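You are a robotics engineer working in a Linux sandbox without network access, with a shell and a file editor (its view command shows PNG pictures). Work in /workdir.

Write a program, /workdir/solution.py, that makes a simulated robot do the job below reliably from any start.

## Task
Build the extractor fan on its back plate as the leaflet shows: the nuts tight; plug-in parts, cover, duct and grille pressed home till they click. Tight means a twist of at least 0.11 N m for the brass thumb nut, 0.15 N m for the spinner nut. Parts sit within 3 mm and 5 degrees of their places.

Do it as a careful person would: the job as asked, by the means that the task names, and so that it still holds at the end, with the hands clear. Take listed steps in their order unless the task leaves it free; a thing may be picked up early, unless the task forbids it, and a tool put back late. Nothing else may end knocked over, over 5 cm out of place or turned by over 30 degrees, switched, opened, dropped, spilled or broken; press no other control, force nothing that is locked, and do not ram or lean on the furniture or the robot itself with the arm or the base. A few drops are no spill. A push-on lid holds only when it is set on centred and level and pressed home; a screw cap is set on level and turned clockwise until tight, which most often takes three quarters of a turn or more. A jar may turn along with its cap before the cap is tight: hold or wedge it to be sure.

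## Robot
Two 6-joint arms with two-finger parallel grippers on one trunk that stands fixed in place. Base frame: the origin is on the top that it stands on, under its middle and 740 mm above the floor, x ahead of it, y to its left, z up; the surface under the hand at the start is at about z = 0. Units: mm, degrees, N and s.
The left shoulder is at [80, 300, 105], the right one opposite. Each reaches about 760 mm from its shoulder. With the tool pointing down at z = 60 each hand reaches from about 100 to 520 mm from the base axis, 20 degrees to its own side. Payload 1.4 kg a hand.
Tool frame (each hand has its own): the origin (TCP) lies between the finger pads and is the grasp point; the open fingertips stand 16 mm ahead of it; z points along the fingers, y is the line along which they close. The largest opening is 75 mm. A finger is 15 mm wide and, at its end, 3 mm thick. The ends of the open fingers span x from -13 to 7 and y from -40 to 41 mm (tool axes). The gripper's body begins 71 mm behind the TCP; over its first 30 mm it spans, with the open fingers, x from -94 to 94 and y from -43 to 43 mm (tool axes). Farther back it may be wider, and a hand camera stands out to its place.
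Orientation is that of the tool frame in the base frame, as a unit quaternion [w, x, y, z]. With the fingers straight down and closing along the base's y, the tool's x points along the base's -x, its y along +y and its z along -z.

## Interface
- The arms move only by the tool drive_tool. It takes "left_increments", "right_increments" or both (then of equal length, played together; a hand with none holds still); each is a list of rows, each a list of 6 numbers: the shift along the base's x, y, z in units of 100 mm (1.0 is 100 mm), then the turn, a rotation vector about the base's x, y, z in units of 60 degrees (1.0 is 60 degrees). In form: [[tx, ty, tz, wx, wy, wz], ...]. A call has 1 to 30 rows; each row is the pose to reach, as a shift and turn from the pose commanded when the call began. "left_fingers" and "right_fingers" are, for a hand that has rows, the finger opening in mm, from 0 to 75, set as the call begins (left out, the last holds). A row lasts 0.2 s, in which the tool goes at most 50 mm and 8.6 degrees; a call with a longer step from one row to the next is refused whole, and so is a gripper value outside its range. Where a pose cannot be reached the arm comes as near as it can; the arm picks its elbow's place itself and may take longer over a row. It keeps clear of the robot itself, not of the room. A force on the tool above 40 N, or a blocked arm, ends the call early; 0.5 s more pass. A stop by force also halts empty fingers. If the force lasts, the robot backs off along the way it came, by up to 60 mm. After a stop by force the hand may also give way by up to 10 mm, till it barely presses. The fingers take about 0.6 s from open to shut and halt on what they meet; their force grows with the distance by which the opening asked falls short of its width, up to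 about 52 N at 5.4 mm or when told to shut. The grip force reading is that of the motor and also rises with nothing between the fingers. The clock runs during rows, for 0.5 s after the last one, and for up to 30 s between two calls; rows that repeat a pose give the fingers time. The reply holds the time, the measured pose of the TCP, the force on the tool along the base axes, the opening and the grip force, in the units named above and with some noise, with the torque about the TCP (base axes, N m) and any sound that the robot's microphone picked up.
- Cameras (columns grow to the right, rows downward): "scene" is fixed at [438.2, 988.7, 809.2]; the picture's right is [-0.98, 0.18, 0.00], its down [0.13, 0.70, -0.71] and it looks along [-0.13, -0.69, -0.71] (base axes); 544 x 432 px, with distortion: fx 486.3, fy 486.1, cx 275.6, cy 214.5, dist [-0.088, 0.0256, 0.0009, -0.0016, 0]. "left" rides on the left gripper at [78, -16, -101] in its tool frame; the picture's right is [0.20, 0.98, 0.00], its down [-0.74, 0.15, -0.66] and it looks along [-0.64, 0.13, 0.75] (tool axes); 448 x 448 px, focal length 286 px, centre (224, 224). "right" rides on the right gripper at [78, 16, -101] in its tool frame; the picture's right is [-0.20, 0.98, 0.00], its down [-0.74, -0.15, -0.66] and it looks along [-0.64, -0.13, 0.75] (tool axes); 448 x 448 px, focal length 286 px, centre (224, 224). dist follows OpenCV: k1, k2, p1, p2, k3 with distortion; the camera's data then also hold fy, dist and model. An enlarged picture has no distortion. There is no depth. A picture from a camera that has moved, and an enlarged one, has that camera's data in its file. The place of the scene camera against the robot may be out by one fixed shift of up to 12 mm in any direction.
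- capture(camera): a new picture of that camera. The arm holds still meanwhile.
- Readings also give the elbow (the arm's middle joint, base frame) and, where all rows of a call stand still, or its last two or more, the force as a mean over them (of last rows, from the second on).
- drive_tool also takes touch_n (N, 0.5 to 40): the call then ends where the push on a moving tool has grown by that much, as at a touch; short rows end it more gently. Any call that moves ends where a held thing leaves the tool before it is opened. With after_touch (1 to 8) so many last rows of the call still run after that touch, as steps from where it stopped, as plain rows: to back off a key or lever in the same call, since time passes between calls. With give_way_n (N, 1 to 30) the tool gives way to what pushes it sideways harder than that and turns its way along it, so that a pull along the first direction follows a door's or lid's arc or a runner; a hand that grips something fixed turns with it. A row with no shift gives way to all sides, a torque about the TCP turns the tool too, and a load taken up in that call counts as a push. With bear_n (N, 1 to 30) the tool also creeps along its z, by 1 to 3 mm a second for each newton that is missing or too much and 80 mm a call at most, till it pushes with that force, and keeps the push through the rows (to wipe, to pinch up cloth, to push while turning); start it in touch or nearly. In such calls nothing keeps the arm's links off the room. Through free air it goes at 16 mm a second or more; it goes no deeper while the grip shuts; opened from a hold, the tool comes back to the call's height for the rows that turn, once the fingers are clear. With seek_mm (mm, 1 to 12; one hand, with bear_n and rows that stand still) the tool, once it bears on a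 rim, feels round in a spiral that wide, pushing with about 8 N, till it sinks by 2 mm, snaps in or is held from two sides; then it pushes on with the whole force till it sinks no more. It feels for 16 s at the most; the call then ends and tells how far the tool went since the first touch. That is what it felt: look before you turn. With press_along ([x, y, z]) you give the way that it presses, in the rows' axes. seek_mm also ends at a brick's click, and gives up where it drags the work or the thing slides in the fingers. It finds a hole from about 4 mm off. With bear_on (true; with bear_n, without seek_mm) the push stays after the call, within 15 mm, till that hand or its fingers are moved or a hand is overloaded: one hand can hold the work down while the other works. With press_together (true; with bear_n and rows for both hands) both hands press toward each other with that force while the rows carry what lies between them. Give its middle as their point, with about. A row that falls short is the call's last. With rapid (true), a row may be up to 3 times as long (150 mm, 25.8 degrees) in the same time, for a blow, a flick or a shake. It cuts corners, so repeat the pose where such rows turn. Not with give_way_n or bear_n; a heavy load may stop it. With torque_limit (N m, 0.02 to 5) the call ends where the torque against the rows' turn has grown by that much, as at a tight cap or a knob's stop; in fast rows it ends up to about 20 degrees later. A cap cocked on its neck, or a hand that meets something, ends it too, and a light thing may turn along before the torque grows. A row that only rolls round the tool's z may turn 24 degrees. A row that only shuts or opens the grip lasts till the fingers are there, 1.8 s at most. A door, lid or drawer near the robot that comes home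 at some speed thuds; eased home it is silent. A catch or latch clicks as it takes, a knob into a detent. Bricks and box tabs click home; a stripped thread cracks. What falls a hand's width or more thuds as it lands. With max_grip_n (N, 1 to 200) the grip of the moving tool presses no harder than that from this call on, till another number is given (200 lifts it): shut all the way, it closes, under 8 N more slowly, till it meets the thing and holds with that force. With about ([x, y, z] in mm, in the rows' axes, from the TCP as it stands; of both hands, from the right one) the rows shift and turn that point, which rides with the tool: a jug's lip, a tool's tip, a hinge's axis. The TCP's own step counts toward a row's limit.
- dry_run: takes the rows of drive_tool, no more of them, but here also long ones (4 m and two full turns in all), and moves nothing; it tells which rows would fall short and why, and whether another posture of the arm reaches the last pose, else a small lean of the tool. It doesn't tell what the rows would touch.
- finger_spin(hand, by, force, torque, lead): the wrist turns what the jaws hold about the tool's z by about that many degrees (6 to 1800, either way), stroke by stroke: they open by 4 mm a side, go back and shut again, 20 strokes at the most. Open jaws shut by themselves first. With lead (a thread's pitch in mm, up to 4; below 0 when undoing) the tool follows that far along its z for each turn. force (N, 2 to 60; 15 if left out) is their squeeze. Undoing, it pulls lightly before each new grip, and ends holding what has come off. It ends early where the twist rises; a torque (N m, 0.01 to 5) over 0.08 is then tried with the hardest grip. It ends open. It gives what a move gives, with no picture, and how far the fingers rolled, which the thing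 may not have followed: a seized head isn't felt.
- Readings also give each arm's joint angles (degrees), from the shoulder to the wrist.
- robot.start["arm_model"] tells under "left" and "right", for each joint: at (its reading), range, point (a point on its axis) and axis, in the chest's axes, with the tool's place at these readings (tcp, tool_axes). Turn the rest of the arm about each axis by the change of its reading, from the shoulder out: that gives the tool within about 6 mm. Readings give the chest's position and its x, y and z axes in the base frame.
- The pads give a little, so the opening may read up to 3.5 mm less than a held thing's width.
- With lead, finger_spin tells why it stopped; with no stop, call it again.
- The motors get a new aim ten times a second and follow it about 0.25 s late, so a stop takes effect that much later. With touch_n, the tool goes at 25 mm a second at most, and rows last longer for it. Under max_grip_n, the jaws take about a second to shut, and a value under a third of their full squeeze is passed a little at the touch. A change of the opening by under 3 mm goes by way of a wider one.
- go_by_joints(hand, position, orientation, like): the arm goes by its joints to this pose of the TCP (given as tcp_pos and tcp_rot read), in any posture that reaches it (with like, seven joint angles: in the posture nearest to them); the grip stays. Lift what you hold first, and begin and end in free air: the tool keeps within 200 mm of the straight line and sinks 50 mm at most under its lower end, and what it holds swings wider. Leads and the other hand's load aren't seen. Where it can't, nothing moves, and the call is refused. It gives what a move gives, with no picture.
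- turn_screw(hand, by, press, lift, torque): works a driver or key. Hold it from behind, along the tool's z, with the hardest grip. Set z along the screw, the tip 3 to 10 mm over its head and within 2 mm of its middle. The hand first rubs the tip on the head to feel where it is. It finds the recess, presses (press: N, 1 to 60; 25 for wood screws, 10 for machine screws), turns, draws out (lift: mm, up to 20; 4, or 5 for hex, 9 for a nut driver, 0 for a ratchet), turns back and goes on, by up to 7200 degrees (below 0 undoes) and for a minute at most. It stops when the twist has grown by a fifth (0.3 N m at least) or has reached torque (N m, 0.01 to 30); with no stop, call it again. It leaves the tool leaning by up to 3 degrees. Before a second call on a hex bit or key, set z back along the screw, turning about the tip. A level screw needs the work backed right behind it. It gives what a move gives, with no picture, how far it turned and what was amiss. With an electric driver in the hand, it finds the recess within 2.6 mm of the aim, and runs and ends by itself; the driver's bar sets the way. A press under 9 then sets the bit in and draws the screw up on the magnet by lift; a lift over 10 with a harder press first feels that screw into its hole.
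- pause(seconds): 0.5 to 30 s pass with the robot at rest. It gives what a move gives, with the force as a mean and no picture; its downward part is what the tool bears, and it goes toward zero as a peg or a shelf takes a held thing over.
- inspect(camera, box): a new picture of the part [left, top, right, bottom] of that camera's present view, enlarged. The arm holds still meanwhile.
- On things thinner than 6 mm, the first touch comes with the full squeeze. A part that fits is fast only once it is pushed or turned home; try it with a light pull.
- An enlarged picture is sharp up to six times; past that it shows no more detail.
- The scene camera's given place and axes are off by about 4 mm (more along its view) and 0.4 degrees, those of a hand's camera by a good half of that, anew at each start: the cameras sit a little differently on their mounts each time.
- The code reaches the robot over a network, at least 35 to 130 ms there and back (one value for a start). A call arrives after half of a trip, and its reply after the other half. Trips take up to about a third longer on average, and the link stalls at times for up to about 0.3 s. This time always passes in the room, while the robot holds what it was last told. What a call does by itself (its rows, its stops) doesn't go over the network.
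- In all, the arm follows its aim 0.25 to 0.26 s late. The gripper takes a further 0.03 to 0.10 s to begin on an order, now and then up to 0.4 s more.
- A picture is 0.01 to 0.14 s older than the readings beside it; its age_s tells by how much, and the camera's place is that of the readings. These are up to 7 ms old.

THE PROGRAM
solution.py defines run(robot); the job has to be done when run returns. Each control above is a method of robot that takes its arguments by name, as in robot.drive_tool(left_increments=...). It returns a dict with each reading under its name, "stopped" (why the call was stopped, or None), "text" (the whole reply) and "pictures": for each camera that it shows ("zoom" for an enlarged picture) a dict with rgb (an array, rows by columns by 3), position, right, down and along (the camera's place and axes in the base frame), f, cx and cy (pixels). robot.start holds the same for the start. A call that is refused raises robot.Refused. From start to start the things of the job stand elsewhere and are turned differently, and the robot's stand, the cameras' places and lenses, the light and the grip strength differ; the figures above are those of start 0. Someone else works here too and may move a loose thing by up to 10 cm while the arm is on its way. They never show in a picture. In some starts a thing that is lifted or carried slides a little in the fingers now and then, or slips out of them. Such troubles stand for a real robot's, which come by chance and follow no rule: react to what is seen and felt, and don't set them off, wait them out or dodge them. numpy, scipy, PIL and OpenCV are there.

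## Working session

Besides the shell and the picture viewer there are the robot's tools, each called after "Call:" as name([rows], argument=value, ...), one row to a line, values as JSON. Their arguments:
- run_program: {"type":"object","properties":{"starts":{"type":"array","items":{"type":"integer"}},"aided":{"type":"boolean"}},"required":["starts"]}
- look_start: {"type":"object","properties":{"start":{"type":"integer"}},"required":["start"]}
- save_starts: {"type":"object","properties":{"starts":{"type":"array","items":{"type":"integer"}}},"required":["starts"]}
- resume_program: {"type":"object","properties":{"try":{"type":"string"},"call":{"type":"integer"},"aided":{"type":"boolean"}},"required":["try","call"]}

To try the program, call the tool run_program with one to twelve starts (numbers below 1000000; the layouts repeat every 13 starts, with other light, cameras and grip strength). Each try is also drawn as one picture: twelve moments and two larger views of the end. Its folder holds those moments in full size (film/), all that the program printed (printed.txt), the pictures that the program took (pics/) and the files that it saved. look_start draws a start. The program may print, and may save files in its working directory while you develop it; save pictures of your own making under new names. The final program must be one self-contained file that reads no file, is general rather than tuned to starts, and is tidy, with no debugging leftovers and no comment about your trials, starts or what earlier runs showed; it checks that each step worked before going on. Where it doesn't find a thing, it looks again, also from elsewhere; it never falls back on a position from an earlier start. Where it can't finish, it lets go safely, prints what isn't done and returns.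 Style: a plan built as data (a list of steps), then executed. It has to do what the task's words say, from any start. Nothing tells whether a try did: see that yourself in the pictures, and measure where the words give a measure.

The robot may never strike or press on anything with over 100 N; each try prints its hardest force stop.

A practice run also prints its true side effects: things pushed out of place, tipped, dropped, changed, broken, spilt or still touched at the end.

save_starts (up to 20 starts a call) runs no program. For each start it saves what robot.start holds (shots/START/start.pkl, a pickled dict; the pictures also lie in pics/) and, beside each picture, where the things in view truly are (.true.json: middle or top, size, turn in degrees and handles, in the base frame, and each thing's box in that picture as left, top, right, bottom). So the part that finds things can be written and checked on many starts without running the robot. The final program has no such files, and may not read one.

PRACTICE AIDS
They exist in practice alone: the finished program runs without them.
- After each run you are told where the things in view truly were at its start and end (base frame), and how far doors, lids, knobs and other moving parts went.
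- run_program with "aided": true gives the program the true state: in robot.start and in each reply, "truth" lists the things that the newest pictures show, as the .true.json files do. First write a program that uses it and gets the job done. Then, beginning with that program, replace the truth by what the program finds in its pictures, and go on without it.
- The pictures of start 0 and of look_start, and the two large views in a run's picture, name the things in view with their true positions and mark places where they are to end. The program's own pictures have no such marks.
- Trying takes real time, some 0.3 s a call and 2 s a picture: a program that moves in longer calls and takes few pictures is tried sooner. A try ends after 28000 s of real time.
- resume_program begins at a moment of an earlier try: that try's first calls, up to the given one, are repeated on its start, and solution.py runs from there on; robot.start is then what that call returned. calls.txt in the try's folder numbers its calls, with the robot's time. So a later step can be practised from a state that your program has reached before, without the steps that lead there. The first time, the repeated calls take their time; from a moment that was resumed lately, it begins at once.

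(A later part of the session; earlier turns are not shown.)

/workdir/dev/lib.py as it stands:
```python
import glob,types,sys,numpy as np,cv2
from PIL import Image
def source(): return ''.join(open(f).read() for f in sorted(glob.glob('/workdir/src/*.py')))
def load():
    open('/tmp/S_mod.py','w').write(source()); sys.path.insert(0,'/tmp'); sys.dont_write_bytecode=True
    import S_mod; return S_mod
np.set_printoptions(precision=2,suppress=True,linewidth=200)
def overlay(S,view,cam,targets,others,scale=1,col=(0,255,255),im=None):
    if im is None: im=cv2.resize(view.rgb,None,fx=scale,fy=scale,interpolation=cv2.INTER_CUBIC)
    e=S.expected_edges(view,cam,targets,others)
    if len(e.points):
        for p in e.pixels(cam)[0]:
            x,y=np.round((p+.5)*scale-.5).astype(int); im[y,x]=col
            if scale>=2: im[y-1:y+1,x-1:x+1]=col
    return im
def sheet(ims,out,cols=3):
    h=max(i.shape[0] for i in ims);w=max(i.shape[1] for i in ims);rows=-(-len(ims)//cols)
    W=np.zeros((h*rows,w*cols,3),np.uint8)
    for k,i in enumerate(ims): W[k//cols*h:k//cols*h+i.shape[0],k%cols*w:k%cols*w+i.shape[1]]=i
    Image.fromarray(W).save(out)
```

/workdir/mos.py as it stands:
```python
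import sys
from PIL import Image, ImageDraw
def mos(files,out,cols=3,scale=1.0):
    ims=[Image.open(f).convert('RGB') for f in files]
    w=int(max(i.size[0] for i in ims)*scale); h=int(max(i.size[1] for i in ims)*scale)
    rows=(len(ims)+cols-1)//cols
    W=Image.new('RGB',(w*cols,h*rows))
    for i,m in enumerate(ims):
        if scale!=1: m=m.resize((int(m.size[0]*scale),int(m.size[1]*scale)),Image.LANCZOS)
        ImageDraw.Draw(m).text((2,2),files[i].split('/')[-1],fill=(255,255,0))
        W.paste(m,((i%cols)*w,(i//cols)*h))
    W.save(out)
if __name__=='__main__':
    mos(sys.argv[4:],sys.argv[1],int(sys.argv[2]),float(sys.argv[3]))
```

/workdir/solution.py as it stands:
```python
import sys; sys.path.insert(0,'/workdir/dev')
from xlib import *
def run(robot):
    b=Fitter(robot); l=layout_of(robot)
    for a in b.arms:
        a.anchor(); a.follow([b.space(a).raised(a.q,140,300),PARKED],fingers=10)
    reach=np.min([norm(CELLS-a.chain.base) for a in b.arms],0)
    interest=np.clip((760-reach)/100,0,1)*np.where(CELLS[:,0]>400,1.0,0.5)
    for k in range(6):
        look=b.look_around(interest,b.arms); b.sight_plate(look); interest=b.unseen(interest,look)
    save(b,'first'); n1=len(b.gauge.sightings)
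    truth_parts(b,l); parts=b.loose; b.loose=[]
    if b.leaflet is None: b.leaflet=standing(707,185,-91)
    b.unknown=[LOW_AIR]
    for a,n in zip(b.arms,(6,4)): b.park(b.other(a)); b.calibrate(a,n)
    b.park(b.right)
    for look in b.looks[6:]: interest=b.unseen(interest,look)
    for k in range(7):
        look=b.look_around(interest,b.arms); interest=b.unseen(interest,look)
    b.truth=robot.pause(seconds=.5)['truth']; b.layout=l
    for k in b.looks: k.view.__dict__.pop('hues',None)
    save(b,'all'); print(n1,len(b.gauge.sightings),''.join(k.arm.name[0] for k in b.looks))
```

```bash
cd /workdir; cat src/l_fitting.py dev/xlib.py dev/mock.py
```

```text
# ---------------------------------------------------------------------------------------------- fitting

@dataclass(eq=False)
class Step:
    """One part to fit.

    It comes straight down from `start` mm over its seat, and meets its guide at `entry` mm. The guide belongs to
    the plate, or to the fitted part `onto`. Then it is laid, pressed with some N, or screwed to some N m.
    """
    name: str
    at: tuple
    start: float
    entry: float
    finish: str
    effort: float = 0.0
    onto: str = None

    @property
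    def kind(self):
        return KINDS[self.name]

    @property
    def seat(self):
        return pose(self.at)


PITCH, THREAD = 1.0, 6.0
SCREW_TILT = -15  # A hand that leans so has its wrist over the nut, and turns it with the wrist alone.


def screw_yaw(T):
    """The turn about the vertical of a tool that leans as it does for screwing."""
    return yaw_of(T @ pose(R=turn(Y * SCREW_TILT) @ DOWN).T)


class Fitter(Handler):
    """Brings held parts home on the plate."""

    def stroke_range(self, axis, grip):
        """The longest range of yaw, from its counter-clockwise end, through which a grip can turn a nut."""
        space = self.space(self.left, grip.width + 9, loaded=False)
        yaws = np.arange(0, 360, 4)
        free = [way_cost(space, [axis @ standing(0, 0, yaw - screw_yaw(grip.T), h) @ grip.T for h in (0, THREAD)], 2.5) < np.inf
                for yaw in yaws]
        lengths = [next(n for n in range(len(yaws)) if not free[k - n]) for k in range(len(yaws))]
        first = yaws[np.argmax(lengths)]
        return first, first - 4 * (max(lengths) - 1)

    def seating(self, step):
        """A function that gives, for a grip, the least cost of fitting the part with it and the part's pose for that."""
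        known = {}
        if step.finish == "screw":
            leaning = next(grip for grip in grips_of(step.kind) if grip.tilt == SCREW_TILT)
            first, last = self.stroke_range(self.plate @ step.seat, leaning)

        def cost_of(T, grip):
            key = (T[:3].round(1) + 0.0).tobytes()
            if key not in known:
                poses = [shifted(self.plate @ T, Z * h) for h in (0, step.entry, step.start)]
                known[key] = way_cost(self.space(self.left, grip.width + 8, loaded=False),
                                      poses + [backed(poses[0], grip.back)], 1.5)
            return known[key]

        @lru_cache(None)
        def best(grip):
            seats = [step.seat @ standing(0, 0, yaw) for yaw in np.arange(0, 360, step.kind.period or 12)]
            if step.finish == "screw":
                seats = [seat for seat in seats
                         if grip.tilt == SCREW_TILT and (first - screw_yaw(seat @ grip.T)) % 360 < first - last]
            return min(((cost_of(seat @ grip.T, grip), seat) for seat in seats), key=lambda option: option[0],
                       default=(np.inf, None))

        return best

    def fetch(self, step, part):
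        """Gets a part into the left hand, by way of a free spot if need be. Gives the pose that it is to have."""
        seating = self.seating(step)

        def direct(part):
            grip = self.choose_grip(self.left, part, lambda grip: seating(grip)[0])
            return grip if grip and abs(grip.tilt) <= 31 else None

        grip = direct(part)
        if grip is None:
            part = self.bring_near(part, direct)
            grip = direct(part)
        self.pick(self.left, part, grip)
        return seating(grip)[1]

    def sight(self, step, seat):
        """Fits the work and the held part to new pictures. Gives the seat's pose as the left hand sees it now."""
        arm = self.left
        camera, tool, held = arm.camera, arm.tool, arm.held
        corners = carry(tool @ held.T, held.kind.model.corners)
        entry = seat @ pose(Z * step.entry)
        views = [arm.picture(), self.close_view(arm, np.vstack([corners, carry(entry, held.kind.model.corners * (1, 1, 0))]))]
        around = [self.hand(arm)] + [part.body(unsure=True) for part in self.loose]
        hiding = around + [held.body(tool, unsure=True)]
        found = fit(views, camera, [Body(PLATE, self.work)], hiding + [part.body(self.work, True) for part in self.fitted],
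                    entry, [3, 3, 3, 0.7, 0.7, 0.7], [3, 2, 1.2, 0.8])
        self.work, seat = found.move @ self.work, found.move @ seat
        for guide in (part for part in self.fitted if part.kind.name == step.onto):
            rest = [Body(PLATE, self.work)] + [part.body(self.work) for part in self.fitted if part is not guide]
            play = fit(views, camera, [guide.body(self.work)], hiding + rest, seat, [0.7, 0.7, 0.2, 0.3, 0.3, 0.5], [2, 1.2, 0.8])
            guide.T, seat = inverse(self.work) @ play.move @ self.work @ guide.T, play.move @ seat
        return seat

    def over(self, seat, height):
        """The tool's pose at which the held part stands at a height over a seat; a round part may keep its turn."""
        held = self.left.held
        yaw = 0 if held.kind.period else yaw_of(inverse(seat) @ self.left.tool @ held.T)
        return seat @ standing(0, 0, yaw, height) @ inverse(held.T)

    def height(self, seat):
        return (inverse(seat) @ self.left.tool @ self.left.held.T)[2, 3]

    def bear_down(self, seat, height, force):
        """Pushes the held part toward a height over its seat."""
        arm = self.left
        goal = arm.chain.solve(self.over(seat, height), -1.0)
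        if goal is None or arm.push(goal, -force * Z, arm.held.T[:3, 3], 4 + int(abs(self.height(seat) - height) / 4)):
            raise Trouble(f"the {arm.held.kind.name} cannot be pushed down")

    def enter(self, step, seat):
        """Sets the held part into its guide. Gives the seat's pose as the hand sees it there."""
        arm, self.work, seat = self.left, self.plate, self.plate @ seat
        self.travel(arm, arm.chain.solve(shifted(seat, Z * step.start) @ inverse(arm.held.T), 0.5))
        seat, arm.clicks = self.sight(step, seat), 0
        self.slide(arm, self.over(seat, step.entry + 5), 8.0)
        for _ in range(2):
            seat = self.sight(step, seat)
            shoulder = arm.trim(self.over(shifted(seat, self.offset), step.entry), arm.held.T[:3, 3], 0.25, above=4.0)
        arm.lower(shoulder + 1.3)
        return self.sight(step, seat)

    def screw(self, step, axis):
        """Turns the held nut down by brisk strokes, gripped so lightly that the fingers slip once it is tight.

        Slow strokes with a firm grip then prove the twist.
        """
        arm, grip = self.left, self.left.hold
        opening, (first, last) = grip.width + 9, self.stroke_range(axis, grip)

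        def yaw():
            return first + 30 - (first + 30 - screw_yaw(inverse(axis) @ arm.tool)) % 360

        def stroke(end, spin, fingers, press=0.0, **options):
            """Turns the hand about the nut. Gives how far it turned clockwise, and why it stopped."""
            start, height = yaw(), max(0, THREAD - PITCH * turned / 360)
            path = [arm.chain.solve(axis @ standing(0, 0, angle - screw_yaw(grip.T), height) @ grip.T, -1.0)
                    for angle in np.linspace(start, end, int(abs(end - start) / 4) + 2)]
            rows = [q + arm.strain(-press * Z, np.zeros(3)) for q in arm.rows_along(path, 50, spin)]
            stopped = arm.drive([path[0]] * 4 + rows + rows[-1:], fingers, **options)
            if stopped:
                arm.grip(opening)
                arm.anchor()
            return start - yaw(), stopped or ""

        turned, due = 0, 360 * THREAD / PITCH + 90
        while turned < due + 500:
            if turned < due - 10:
                by, _ = stroke(max(last, yaw() - due + turned), 7.4, 0, 1.5, max_grip_n=25)
            else:
                by, stopped = stroke(max(last, yaw() - 45), 1.5, 0, 1.5, max_grip_n=200, torque_limit=2 * step.effort)
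                if "torque" in stopped:
                    return
            turned += by
            stroke(first, 11, opening, rapid=True)
        raise Trouble(f"the {step.name} does not get tight")


PLAN = ([Step("grommet", stud + DECK * Z, 35, 25, "lay") for stud in STUDS]
        + [Step("motor", (0, 0, DECK + 2), 33, 15, "lay")]
        + [Step("thumb nut", stud + (DECK + 13) * Z, 24, 12, "screw", 0.11) for stud in STUDS]
        + [Step(name, (SOCKET_X, y, DECK), 18, 6.3, "press", 15)
           for name, y in (("damp sensor", -40), ("timer", 0), ("capacitor", 40))]
        + [Step("cover", (SOCKET_X, 0, DECK), 42, 4.6, "press", 15),
           Step("impeller", (0, 0, DECK + 38), 51, 42, "lay", onto="motor"),
           Step("spinner nut", (0, 0, DECK + 68), 21, 12, "screw", 0.15, onto="motor"),
           Step("duct", (0, 0, DECK), 96, 6, "press", 15),
           Step("grille", (0, 0, DECK + 84.2), 18, 7.8, "press", 15, onto="duct")])
"""Helpers for experiments: from xlib import *"""
import sys,os,pickle,time,json; sys.path.insert(0,'/workdir/dev')
from mock import S,NAMES,lib
globals().update({k:v for k,v in vars(S).items() if not k.startswith('__')})
def gaze(chain,target,yaw,pitch,lean,dist,pix=(0,-.45)):
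    out=(target-chain.base); az=np.degrees(np.arctan2(out[1],out[0]))
    R=turn(Z*az)@turn(-Y*pitch)@turn(X*lean)@turn(Z*yaw)@DOWN
    return chain.solve(pose(target-R@carry(chain.mount,unit(np.array([*pix,1.]))*dist),R),4)
def park(a,az): return a.chain.solve(pose(a.chain.base+heading(az)*200+Z*165,turn(Z*az)@turn(-Y*8)@DOWN))
def truth_parts(b,layout):
    for t in json.load(open(f'/workdir/shots/{layout}/pics/000_scene.true.json'))['things']:
        T=standing(*t['centre'][:2],t['yaw'])
        if 'leaflet' in t['name']: b.leaflet=T
        else: b.loose.append(Part(KINDS[NAMES[t['name']]],T@pose((0,-11*(t['name']=='fan motor'),0))))
class P(pickle.Pickler):
    def persistent_id(s,o):
        if o is s.robot: return 'robot'
        if isinstance(o,Kind): return o.name
class U(pickle.Unpickler):
    def persistent_load(s,i): return s.robot if i=='robot' else KINDS[i]
def save(b,name):
    for a in b.arms: a.reply={k:v for k,v in a.reply.items() if k!='pictures'}
    p=P(open(name+'.state','wb')); p.robot=b.robot; p.dump(b); print('saved',name,'at clock %.1f'%max(a.reply['clock'] for a in b.arms))
def restore(robot,path):
    u=U(open(path,'rb')); u.robot=robot; b=u.load()
    if 'cmd' in vars(robot):
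        for a in b.arms:
            robot.q[a.name]=a.q; robot.cmd[a.name]=a.ideal.tool(a.aim); robot.w[a.name]=a.opening
            if a.name=='left': robot.ch[a.name]=a.chain
        for body in robot.bodies:
            if len(body.model.solids)==len(PLATE.solids): body.T=b.plate
    r=robot.pause(seconds=0.5)
    for a in b.arms:
        q=a.q; a.note(r)
        if abs(q-a.q).max()>.25: print('restore: q differs',a.name,a.q-q)
    return b
def brief(a,tag=''):
    r=a.reply; n=a.name
    print(tag,'tcp',a.tool[:3,3],'F',r[n+'_wrist_force'],'M',r[n+'_moment'],'w',a.opening,r[n+'_grasp_force'],'|',r['stopped'],'|',[l for l in r['text'].split('\n') if not l.startswith(('left','right','clock','chest'))])
def show(views,cam,targets,others,name):
    lib.sheet([lib.overlay(S,v,cam,targets,others,2) for v in views],name+'.png',2)
def report(b,arm,plate,seat,name=None):
    views,cam,t,o,f,g=b.last; rel=inverse(plate@seat)@arm.tool@arm.held.T
    print('  sight work %.2f'%f.match,f.spread,'held %.2f'%g.match,g.spread[:3],'in hand',arm.held.T[:3,3],'| rel',rel[:3,3],'lean',np.degrees(rel[:2,2]),'yaw %.1f'%yaw_of(rel))
    if name: show(views,cam,t,o,name)
    return rel
_pulse=Arm.pulse
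def _logged(self,step):
    q=self.q; st=self.pulse_start.copy(); _pulse(self,step)
    open('pulses.txt','a').write(json.dumps([self.name,q.tolist(),step.tolist(),(self.q-q).tolist(),st.tolist(),self.held and self.held.kind.name])+'\n')
Arm.pulse=_logged
def extra(a): return [l for l in a.reply['text'].split('\n') if not l.startswith(('left','right','clock','chest'))]
def tru(a,name): return [(t['centre'],t['yaw'],t['tilt']) for t in a.reply.get('truth',[]) if name in t['name']]
_n=[0]; _fits=[]; _fit=S.fit
def logged_fit(views,cam,t,o,*a):
    r=_fit(views,cam,t,o,*a); _fits.append((views,cam,[x.moved(r.move) for x in t],o,r)); del _fits[:-6]; return r
S.fit=logged_fit
def dump(b,arm,tag,views,cam,seat=None):
    _n[0]+=1; plate=b.work if seat is not None else b.plate
    t=[Body(PLATE,plate)]+[p.body(plate) for p in b.fitted]+([arm.held.body(arm.tool)] if arm.held else [])
    show(views,cam,t,[b.hand(arm)],'d%03d'%_n[0]); return _n[0]
_sight=Fitter.sight
def sight(b,step,seat):
    _fits.clear(); seat=_sight(b,step,seat); arm=b.left; rel=inverse(seat)@arm.tool@arm.held.T; r=arm.reply
    n=dump(b,arm,'',_fits[0][0],_fits[0][1],seat)
    print('%3d %4.0fs'%(n,r['clock']),'m',np.array([f[4].match for f in _fits]),'rel',rel[:3,3].round(1),'lean',np.degrees(rel[:2,2]).round(1),'yaw %.1f'%yaw_of(rel),'F',r['left_wrist_force'][2],*extra(arm))
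    return seat
Fitter.sight=sight
_mh=Handler.measure_held
def mh(b,arm,view,others,*a,**k):
    T=arm.held.T.copy(); out=_mh(b,arm,view,others,*a,**k); n=dump(b,arm,'',[view],arm.camera)
    print('%3d held'%n,arm.held.kind.name,'w',arm.opening,'m %.2f'%arm.held.merit,_fits[-1][4].count,'moved',gap(T,arm.held.T).round(1)); return out
Handler.measure_held=mh
def nearest(b,st): return min([p for p in b.loose if p.kind is st.kind],key=lambda p:norm(p.T[:2,3]-(300,200)))
def pic(path):
    from PIL import Image
    p=json.load(open(path.replace('.png','.json'))); p['rgb']=np.array(Image.open(path).convert('RGB')); return View(p)
def offline(path):
    u=U(open(path,'rb')); u.robot=None; return u.load()
def _stroke(b,a,axis,turned,twist):
    t=[t for t in a.reply.get('truth',[]) if 'nut' in t['name'] and norm(np.array(t['centre'][:2])-axis[:2,3])<8]
    print('  stroke %.0fs'%a.reply['clock'],round(turned),(inverse(axis)@a.tool)[:3,3].round(1),t and (t[0]['centre'][2],t[0]['yaw']),'tw %.2f'%twist,'Mz',a.reply['left_moment'][2],a.reply['left_grasp_force'],*extra(a))
Bench.offset=np.zeros(3)
def layout_of(robot):
    mine={(t['name'],tuple(t['centre'])) for t in robot.start['truth']}
    return max(range(13),key=lambda l:len(mine&{(t['name'],tuple(t['centre'])) for t in json.load(open(f'/workdir/shots/{l}/pics/000_scene.true.json'))['things']}))
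def sync_truth(b):
    tr=b.robot.capture(camera='scene').get('truth') or b.robot.pause(seconds=.5)['truth']
    for t in tr:
        if t['name'] in NAMES:
            T=standing(*t['centre'][:2],t['yaw'])@pose((0,-11*(t['name']=='fan motor'),0)); k=KINDS[NAMES[t['name']]]
            if t['centre'][2]>k.model.high[2]/2+3: continue
            c=[p for p in b.loose if p.kind is k and norm(p.T[:2,3]-T[:2,3])<110]
            if c: min(c,key=lambda p:norm(p.T[:2,3]-T[:2,3])).T=T
            else: b.loose.append(Part(k,T))
def begin(robot,cls=None):
    b=(cls or Fitter)(robot); l=layout_of(robot); truth_parts(b,l); b.plate=b.gauge.plate=standing(*json.load(open('/workdir/dev/plates.json'))[str(l)])
    for a in b.arms:
        a.anchor(); a.grip(30); a.follow([b.space(a).raised(a.q,140,330),PARKED])
    sync_truth(b); b.calibrate(b.left,5); b.park(b.left); b.calibrate(b.right,4); b.park(b.right)
    print('layout',l,'plate',b.plate[:2,3],yaw_of(b.plate),len(b.gauge.sightings)); return b,l
def tfetch(b,st):
    for k in range(3):
        try: return b.fetch(st,nearest(b,st))
        except Trouble as e: print('  trouble',e); [b.park(a) for a in b.arms]; sync_truth(b)

_follow=Arm.follow
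def follow(a,path,*p,**k):
    q0=a.q; r=_follow(a,path,*p,**k)
    if not r: open('lags.txt','a').write(json.dumps([a.name,a.held and a.held.kind.name,a.q.tolist(),(a.q-path[-1]).tolist(),np.sign(path[-1]-([q0]+list(path))[-2]).tolist(),(a.strain(Z,a.held.body().middle) if a.held else np.zeros(6)).tolist(),a.held and a.held.kind.weight])+'\n')
    return r
Arm.follow=follow
"""Offline stand-in for the robot: kinematics, dead bands, ray-cast pictures. Catches crashes only."""
import sys,json,runpy,os,time; sys.path.insert(0,'/workdir/dev')
import lib,numpy as np,cv2; S=lib.load()
from scipy.spatial.transform import Rotation
NAMES={'motor grommet':'grommet','fan motor':'motor','impeller':'impeller','brass thumb nut':'thumb nut','spinner nut':'spinner nut','motor capacitor':'capacitor','timer module':'timer','damp sensor':'damp sensor','wiring cover':'cover','fan duct':'duct','fan grille':'grille'}
def truth_bodies(truth):
    out=[]
    for t in truth:
        T=S.standing(*t['centre'][:2],t['yaw'])
        if 'leaflet' in t['name']: out.append(S.Body(S.LEAFLET,T))
        elif t['name'] in NAMES: out.append(S.Body(S.MODELS[NAMES[t['name']]],T@S.pose((0,-11*(t['name']=='fan motor'),0))))
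    return out
class Robot:
    class Refused(Exception): pass
    def __init__(s,n,plate=(376,212,-92)):
        rng=np.random.default_rng(n); s.truth=json.load(open(f'/workdir/shots/{n%13}/pics/000_scene.true.json'))['things']
        s.bodies=truth_bodies(s.truth)+[S.Body(S.PLATE,S.standing(*plate)),S.Body(S.MAST,np.eye(4))]+[S.Body(S.ARM_FOOT,S.pose((60,y,0))) for y in(300,-300)]
        s.ch={h:S.Chain(h,S.FLAW_MEAN+rng.normal(size=21)*S.FLAW_SPREAD*.6) for h in('left','right')}; s.id={h:S.Chain(h) for h in s.ch}
        s.q={h:np.array([.6,24.7,76.4,79.1,89.2,.7]) for h in s.ch}; s.cmd={h:s.id[h].tool(s.q[h]) for h in s.ch}; s.w={h:75. for h in s.ch}; s.t=0; s.calls=0
        s.start=s.reply(); s.start["truth"]=s.truth
    def reply(s):
        s.calls+=1; r=dict(stopped=None,clock=s.t,text="",truth=s.truth)
        for h in s.ch:
            r.update({h+'_tcp_pos':s.id[h].tool(s.q[h])[:3,3].round(1).tolist(),h+'_joint angles':np.insert(s.q[h],2,0).round(1).tolist(),h+'_grip_width':s.w[h],h+'_grasp_force':0.,h+'_wrist_force':[0,0,0],h+'_moment':[0,0,0]})
        return r
    def step(s,h,T):
        q=s.id[h].solve(T,-.01); assert q is not None,'row out of reach'
        e=q-s.q[h]; s.q[h]=s.q[h]+np.sign(e)*np.maximum(abs(e)-S.FRICTION,0); s.t+=.2
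    def drive_tool(s,**k):
        for h in s.ch:
            rows=k.get(h+'_increments')
            if rows is None: continue
            assert 1<=len(rows)<=30; s.w[h]=k.get(h+'_fingers',s.w[h]); last=s.cmd[h]
            for r in rows:
                T=S.pose(s.cmd[h][:3,3]+np.array(r[:3])*100,S.turn(np.array(r[3:])*60)@s.cmd[h][:3,:3]); g=S.gap(last,T); last=T
                if S.norm(g[:3])>50 or S.norm(g[3:])>8.6: raise s.Refused(f'step too long {g}')
                s.step(h,T)
            s.cmd[h]=last
        s.t+=.6; return s.reply()
    def go_by_joints(s,hand,position,orientation,like=None):
        s.cmd[hand]=S.pose(position,Rotation.from_quat(np.roll(orientation,-1)).as_matrix()); s.step(hand,s.cmd[hand]); return s.reply()
    def pause(s,seconds): s.t+=seconds; return s.reply()
    def render(s,h,f,c):
        cam=s.ch[h].camera(s.q[h]); u,v=np.meshgrid(np.arange(448)+.5,np.arange(448)+.5); rays=S.unit(np.stack([(u-c[0])/f,(v-c[1])/f,1+0*u],-1).reshape(-1,3))@cam[:3,:3].T
        _,t,_=S.cast(s.bodies+[S.Body(S.hand_model(round(s.w[h])),s.ch[h].tool(s.q[h]))],cam[:3,3],rays); rd=s.id[h].camera(s.q[h])
        return dict(rgb=cv2.GaussianBlur((np.exp(t)-8).reshape(448,448,3),(0,0),.6).clip(0,255).astype(np.uint8),f=f,cx=c[0],cy=c[1],position=rd[:3,3],right=rd[:3,0],down=rd[:3,1],along=rd[:3,2])
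    def capture(s,camera): return dict(pictures={camera:s.render(camera,285.5,(224,224))})
    def inspect(s,camera,box):
        k=448/max(box[2]-box[0],box[3]-box[1]); return dict(pictures=dict(zoom=s.render(camera,285.5*k,((224-box[0])*k,(224-box[1])*k))))
if __name__=='__main__':
    os.makedirs('/tmp/mock',exist_ok=True); os.chdir('/tmp/mock'); r=Robot(int(sys.argv[1])); t=time.time()
    runpy.run_path('/workdir/solution.py')['run'](r); print('mock done: sim',r.t,'calls',r.calls,'real',time.time()-t, [r.ch[h].flaws for h in r.ch])
```

Call:
run_program(starts=[104,105,106,107,108,109,110], aided=true)

```text
start 104: the program ran to its end; ended at 142 s after 52 calls; force stops 0; side effects: none; picture: runs/032_start104/film.png
truly, at the start (base frame, mm): motor grommet middle [252.0, 352.0, 5.0], turned 73.0 degrees; motor grommet middle [400.0, 339.0, 5.0], turned 39.0 degrees; motor grommet middle [610.0, 436.0, 5.0], turned 153.0 degrees; fan motor middle [245.0, 52.0, 39.0], turned 40.0 degrees; impeller middle [316.0, -96.0, 15.0], turned -38.0 degrees; brass thumb nut middle [526.0, 67.0, 11.0], turned 112.0 degrees; brass thumb nut middle [150.0, 112.0, 11.0], turned 102.0 degrees; brass thumb nut middle [346.0, 296.0, 11.0], turned 115.0 degrees; spinner nut middle [192.0, -131.0, 10.0], turned 129.0 degrees; motor capacitor middle [82.0, 89.0, 16.0], turned 66.0 degrees; timer module middle [209.0, 194.0, 15.0], turned -62.0 degrees; damp sensor middle [187.0, -57.0, 13.0], turned 21.0 degrees; wiring cover middle [306.0, -297.0, 21.0], turned -86.0 degrees; fan duct middle [641.0, 231.0, 46.0], turned -76.0 degrees; fan grille middle [456.0, 463.0, 12.0], turned -57.0 degrees; fan leaflet middle [657.0, -66.0, 133.0], turned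 -135.0 degrees
truly, at the end (base frame, mm): motor grommet middle [252.0, 352.0, 5.0], turned 73.0 degrees; motor grommet middle [400.0, 339.0, 5.0], turned 39.0 degrees; motor grommet middle [610.0, 436.0, 5.0], turned 153.0 degrees; fan motor middle [245.0, 52.0, 39.0], turned 40.0 degrees; impeller middle [316.0, -96.0, 15.0], turned -38.0 degrees; brass thumb nut middle [526.0, 67.0, 11.0], turned 112.0 degrees; brass thumb nut middle [150.0, 112.0, 11.0], turned 102.0 degrees; brass thumb nut middle [346.0, 296.0, 11.0], turned 115.0 degrees; spinner nut middle [192.0, -131.0, 10.0], turned 129.0 degrees; motor capacitor middle [82.0, 89.0, 16.0], turned 66.0 degrees; timer module middle [209.0, 194.0, 15.0], turned -62.0 degrees; damp sensor middle [187.0, -57.0, 13.0], turned 21.0 degrees; wiring cover middle [306.0, -297.0, 21.0], turned -86.0 degrees; fan duct middle [641.0, 231.0, 46.0], turned -76.0 degrees; fan grille middle [456.0, 463.0, 12.0], turned -57.0 degrees; fan leaflet middle [657.0, -66.0, 133.0], turned -135.0 degrees
saved first at clock 43.2
saved all at clock 140.9
4 10 lrlllllllrrrrlrlrrr

start 105: the program ran to its end; ended at 191 s after 62 calls; force stops 0; side effects: none; picture: runs/032_start105/film.png
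truly, at the start (base frame, mm): motor grommet middle [504.0, 351.0, 5.0], turned -62.0 degrees; motor grommet middle [194.0, 237.0, 5.0], turned -144.0 degrees; fan motor middle [295.0, 32.0, 39.0], turned 56.0 degrees; impeller middle [449.0, 61.0, 15.0], turned -153.0 degrees; brass thumb nut middle [140.0, 279.0, 11.0], turned 92.0 degrees; brass thumb nut middle [373.0, 493.0, 11.0], turned 84.0 degrees; brass thumb nut middle [388.0, 434.0, 11.0], turned -151.0 degrees; spinner nut middle [160.0, 39.0, 10.0], turned -143.0 degrees; motor capacitor middle [485.0, -124.0, 16.0], turned 84.0 degrees; timer module middle [346.0, 135.0, 15.0], turned -75.0 degrees; damp sensor middle [158.0, -53.0, 13.0], turned 153.0 degrees; wiring cover middle [651.0, -29.0, 21.0], turned 16.0 degrees; fan duct middle [460.0, 530.0, 46.0], turned -90.0 degrees; fan grille middle [178.0, 555.0, 12.0], turned 131.0 degrees; fan leaflet middle [718.0, 271.0, 133.0], turned -92.0 degrees
truly, at the end (base frame, mm): motor grommet middle [504.0, 351.0, 5.0], turned -62.0 degrees; motor grommet middle [194.0, 237.0, 5.0], turned -144.0 degrees; fan motor middle [295.0, 32.0, 39.0], turned 56.0 degrees; impeller middle [449.0, 61.0, 15.0], turned -153.0 degrees; brass thumb nut middle [140.0, 279.0, 11.0], turned 92.0 degrees; brass thumb nut middle [373.0, 493.0, 11.0], turned 84.0 degrees; brass thumb nut middle [388.0, 434.0, 11.0], turned -151.0 degrees; spinner nut middle [160.0, 39.0, 10.0], turned -143.0 degrees; motor capacitor middle [485.0, -124.0, 16.0], turned 84.0 degrees; timer module middle [346.0, 135.0, 15.0], turned -75.0 degrees; damp sensor middle [158.0, -53.0, 13.0], turned 153.0 degrees; wiring cover middle [651.0, -29.0, 21.0], turned 16.0 degrees; fan duct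 middle [460.0, 530.0, 46.0], turned -90.0 degrees; fan grille middle [178.0, 555.0, 12.0], turned 131.0 degrees
saved first at clock 36.2
saved all at clock 189.3
2 10 lrlrrlllllrrrrrrlllrll

start 106: the program ran to its end; ended at 167 s after 57 calls; force stops 0; side effects: none; picture: runs/032_start106/film.png
truly, at the start (base frame, mm): motor grommet middle [535.0, 90.0, 5.0], turned 42.0 degrees; motor grommet middle [684.0, 339.0, 5.0], turned -63.0 degrees; motor grommet middle [256.0, 236.0, 5.0], turned 84.0 degrees; fan motor middle [132.0, 204.0, 39.0], turned -45.0 degrees; impeller middle [301.0, -105.0, 15.0], turned -54.0 degrees; brass thumb nut middle [268.0, 6.0, 11.0], turned 104.0 degrees; brass thumb nut middle [462.0, 256.0, 11.0], turned -103.0 degrees; brass thumb nut middle [235.0, -15.0, 11.0], turned 99.0 degrees; spinner nut middle [252.0, 176.0, 10.0], turned 94.0 degrees; motor capacitor middle [76.0, 16.0, 16.0], turned -148.0 degrees; timer module middle [131.0, -64.0, 15.0], turned -139.0 degrees; damp sensor middle [159.0, -118.0, 13.0], turned -116.0 degrees; wiring cover middle [273.0, -254.0, 21.0], turned 24.0 degrees; fan duct middle [602.0, 219.0, 46.0], turned -132.0 degrees; fan grille middle [327.0, 446.0, 12.0], turned -84.0 degrees; fan leaflet middle [597.0, -116.0, 133.0], turned -131.0 degrees
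truly, at the end (base frame, mm): motor grommet middle [256.0, 236.0, 5.0], turned 84.0 degrees; fan motor middle [132.0, 204.0, 39.0], turned -45.0 degrees; impeller middle [301.0, -105.0, 15.0], turned -54.0 degrees; spinner nut middle [252.0, 176.0, 10.0], turned 94.0 degrees; motor capacitor middle [76.0, 16.0, 16.0], turned -148.0 degrees; timer module middle [131.0, -64.0, 15.0], turned -139.0 degrees; damp sensor middle [159.0, -118.0, 13.0], turned -116.0 degrees; wiring cover middle [273.0, -254.0, 21.0], turned 24.0 degrees; fan duct middle [602.0, 219.0, 46.0], turned -132.0 degrees; fan grille middle [327.0, 446.0, 12.0], turned -84.0 degrees; fan leaflet middle [597.0, -116.0, 133.0], turned -131.0 degrees
saved first at clock 36.1
saved all at clock 165.8
2 10 lrlrrrllllllrrrlrrllr

start 107: the program ran to its end; ended at 152 s after 54 calls; force stops 0; side effects: none; picture: runs/032_start107/film.png
truly, at the start (base frame, mm): motor grommet middle [102.0, 124.0, 5.0], turned -98.0 degrees; motor grommet middle [332.0, 276.0, 5.0], turned 122.0 degrees; fan motor middle [206.0, 86.0, 39.0], turned -119.0 degrees; impeller middle [204.0, -340.0, 15.0], turned 154.0 degrees; brass thumb nut middle [487.0, 191.0, 11.0], turned 138.0 degrees; brass thumb nut middle [590.0, -5.0, 11.0], turned 2.0 degrees; spinner nut middle [499.0, -54.0, 10.0], turned -75.0 degrees; motor capacitor middle [13.0, -109.0, 16.0], turned 167.0 degrees; timer module middle [103.0, -10.0, 15.0], turned 12.0 degrees; damp sensor middle [123.0, -81.0, 13.0], turned 7.0 degrees; wiring cover middle [312.0, -72.0, 21.0], turned 69.0 degrees; fan duct middle [639.0, 209.0, 46.0], turned -50.0 degrees; fan grille middle [510.0, 377.0, 12.0], turned 91.0 degrees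; fan leaflet middle [587.0, -204.0, 133.0], turned -131.0 degrees
truly, at the end (base frame, mm): motor grommet middle [234.0, 251.0, 5.0], turned 10.0 degrees; motor grommet middle [102.0, 124.0, 5.0], turned -98.0 degrees; fan motor middle [206.0, 86.0, 39.0], turned -119.0 degrees; impeller middle [204.0, -340.0, 15.0], turned 154.0 degrees; motor capacitor middle [13.0, -109.0, 16.0], turned 167.0 degrees; timer module middle [103.0, -10.0, 15.0], turned 12.0 degrees; damp sensor middle [123.0, -81.0, 13.0], turned 7.0 degrees; wiring cover middle [312.0, -72.0, 21.0], turned 69.0 degrees; fan duct middle [639.0, 209.0, 46.0], turned -50.0 degrees; fan grille middle [510.0, 377.0, 12.0], turned 91.0 degrees
saved first at clock 36.6
saved all at clock 151.1
3 10 lrlrlrlllllrrrlrlrrr

start 108: the program ran to its end; ended at 179 s after 61 calls; force stops 0; side effects: none; picture: runs/032_start108/film.png
truly, at the start (base frame, mm): motor grommet middle [271.0, 340.0, 5.0], turned 106.0 degrees; motor grommet middle [439.0, 341.0, 5.0], turned 10.0 degrees; motor grommet middle [379.0, 416.0, 5.0], turned 18.0 degrees; fan motor middle [120.0, -8.0, 39.0], turned 154.0 degrees; impeller middle [459.0, -1.0, 15.0], turned 180.0 degrees; brass thumb nut middle [278.0, -38.0, 11.0], turned 77.0 degrees; brass thumb nut middle [101.0, 134.0, 11.0], turned -10.0 degrees; spinner nut middle [345.0, -160.0, 10.0], turned 105.0 degrees; motor capacitor middle [280.0, 68.0, 16.0], turned 81.0 degrees; timer module middle [517.0, 86.0, 15.0], turned -21.0 degrees; damp sensor middle [633.0, -142.0, 13.0], turned -95.0 degrees; wiring cover middle [452.0, -134.0, 21.0], turned -93.0 degrees; fan duct middle [488.0, 490.0, 46.0], turned -9.0 degrees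; fan grille middle [219.0, 571.0, 12.0], turned 62.0 degrees; fan leaflet middle [711.0, 186.0, 133.0], turned -89.0 degrees
truly, at the end (base frame, mm): motor grommet middle [271.0, 340.0, 5.0], turned 106.0 degrees; motor grommet middle [439.0, 341.0, 5.0], turned 10.0 degrees; motor grommet middle [379.0, 416.0, 5.0], turned 18.0 degrees; fan motor middle [120.0, -8.0, 39.0], turned 154.0 degrees; impeller middle [459.0, -1.0, 15.0], turned 180.0 degrees; brass thumb nut middle [278.0, -38.0, 11.0], turned 77.0 degrees; brass thumb nut middle [280.0, -176.0, 11.0], turned 101.0 degrees; brass thumb nut middle [101.0, 134.0, 11.0], turned -10.0 degrees; spinner nut middle [345.0, -160.0, 10.0], turned 105.0 degrees; motor capacitor middle [280.0, 68.0, 16.0], turned 81.0 degrees; timer module middle [517.0, 86.0, 15.0], turned -21.0 degrees; damp sensor middle [633.0, -142.0, 13.0], turned -95.0 degrees; wiring cover middle [452.0, -134.0, 21.0], turned -93.0 degrees; fan duct middle [488.0, 490.0, 46.0], turned -9.0 degrees; fan grille middle [219.0, 571.0, 12.0], turned 62.0 degrees
saved first at clock 35.0
saved all at clock 178.2
2 10 lrlrrlllllrrrrrrlllrlr

start 109: the program ran to its end; ended at 163 s after 57 calls; force stops 0; side effects: none; picture: runs/032_start109/film.png
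truly, at the start (base frame, mm): motor grommet middle [189.0, 42.0, 5.0], turned 41.0 degrees; motor grommet middle [207.0, 285.0, 5.0], turned 48.0 degrees; motor grommet middle [240.0, 136.0, 5.0], turned -29.0 degrees; fan motor middle [310.0, -127.0, 39.0], turned 47.0 degrees; impeller middle [468.0, -141.0, 15.0], turned -76.0 degrees; brass thumb nut middle [122.0, -52.0, 11.0], turned 3.0 degrees; brass thumb nut middle [536.0, 159.0, 11.0], turned -56.0 degrees; brass thumb nut middle [177.0, -49.0, 11.0], turned -22.0 degrees; spinner nut middle [104.0, 73.0, 10.0], turned 154.0 degrees; timer module middle [253.0, -6.0, 15.0], turned 46.0 degrees; damp sensor middle [479.0, -294.0, 13.0], turned -10.0 degrees; wiring cover middle [653.0, -79.0, 21.0], turned 99.0 degrees; fan duct middle [467.0, 339.0, 46.0], turned 44.0 degrees; fan grille middle [258.0, 439.0, 12.0], turned 7.0 degrees; fan leaflet middle [714.0, 187.0, 133.0], turned -88.0 degrees
truly, at the end (base frame, mm): motor grommet middle [189.0, 42.0, 5.0], turned 41.0 degrees; motor grommet middle [207.0, 285.0, 5.0], turned 48.0 degrees; motor grommet middle [240.0, 136.0, 5.0], turned -29.0 degrees; fan motor middle [310.0, -127.0, 39.0], turned 47.0 degrees; impeller middle [468.0, -141.0, 15.0], turned -76.0 degrees; brass thumb nut middle [122.0, -52.0, 11.0], turned 3.0 degrees; brass thumb nut middle [536.0, 159.0, 11.0], turned -56.0 degrees; brass thumb nut middle [177.0, -49.0, 11.0], turned -22.0 degrees; spinner nut middle [104.0, 73.0, 10.0], turned 154.0 degrees; motor capacitor middle [274.0, -216.0, 16.0], turned -171.0 degrees; timer module middle [253.0, -6.0, 15.0], turned 46.0 degrees; damp sensor middle [479.0, -294.0, 13.0], turned -10.0 degrees; wiring cover middle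 [653.0, -79.0, 21.0], turned 99.0 degrees; fan duct middle [467.0, 339.0, 46.0], turned 44.0 degrees; fan grille middle [258.0, 439.0, 12.0], turned 7.0 degrees
saved first at clock 41.4
saved all at clock 161.7
2 10 lrlrlrlllllrrrrllrllr

start 110: the program ran to its end; ended at 172 s after 57 calls; force stops 0; side effects: none; picture: runs/032_start110/film.png
truly, at the start (base frame, mm): motor grommet middle [278.0, 73.0, 5.0], turned -43.0 degrees; motor grommet middle [458.0, 551.0, 5.0], turned 62.0 degrees; motor grommet middle [321.0, 37.0, 5.0], turned -57.0 degrees; fan motor middle [374.0, -87.0, 39.0], turned 68.0 degrees; impeller middle [510.0, 14.0, 15.0], turned 166.0 degrees; brass thumb nut middle [244.0, 250.0, 11.0], turned 15.0 degrees; brass thumb nut middle [222.0, 107.0, 11.0], turned -133.0 degrees; brass thumb nut middle [540.0, 296.0, 11.0], turned 124.0 degrees; spinner nut middle [229.0, 188.0, 10.0], turned 5.0 degrees; timer module middle [504.0, 171.0, 15.0], turned -81.0 degrees; damp sensor middle [233.0, -16.0, 13.0], turned 116.0 degrees; wiring cover middle [534.0, -175.0, 21.0], turned 17.0 degrees; fan duct middle [501.0, 422.0, 46.0], turned -130.0 degrees; fan grille middle [303.0, 425.0, 12.0], turned 76.0 degrees
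truly, at the end (base frame, mm): motor grommet middle [278.0, 73.0, 5.0], turned -43.0 degrees; motor grommet middle [458.0, 551.0, 5.0], turned 62.0 degrees; motor grommet middle [321.0, 37.0, 5.0], turned -57.0 degrees; fan motor middle [374.0, -87.0, 39.0], turned 68.0 degrees; impeller middle [510.0, 14.0, 15.0], turned 166.0 degrees; brass thumb nut middle [244.0, 250.0, 11.0], turned 15.0 degrees; brass thumb nut middle [222.0, 107.0, 11.0], turned -133.0 degrees; brass thumb nut middle [540.0, 296.0, 11.0], turned 124.0 degrees; spinner nut middle [229.0, 188.0, 10.0], turned 5.0 degrees; timer module middle [504.0, 171.0, 15.0], turned -81.0 degrees; damp sensor middle [233.0, -16.0, 13.0], turned 116.0 degrees; wiring cover middle [534.0, -175.0, 21.0], turned 17.0 degrees; fan duct middle [501.0, 422.0, 46.0], turned -130.0 degrees; fan grille middle [303.0, 425.0, 12.0], turned 76.0 degrees
saved first at clock 42.6
saved all at clock 170.4
3 10 lrlllrlllrrrrrllrrll
```

```bash
cd /workdir; python mos.py /tmp/sc.png 4 0.9 $(for i in 0 1 2 3 4 5 6 7 8 9 10 11; do echo shots/$i/pics/000_scene.png; done)
```

```text
(no output)
```

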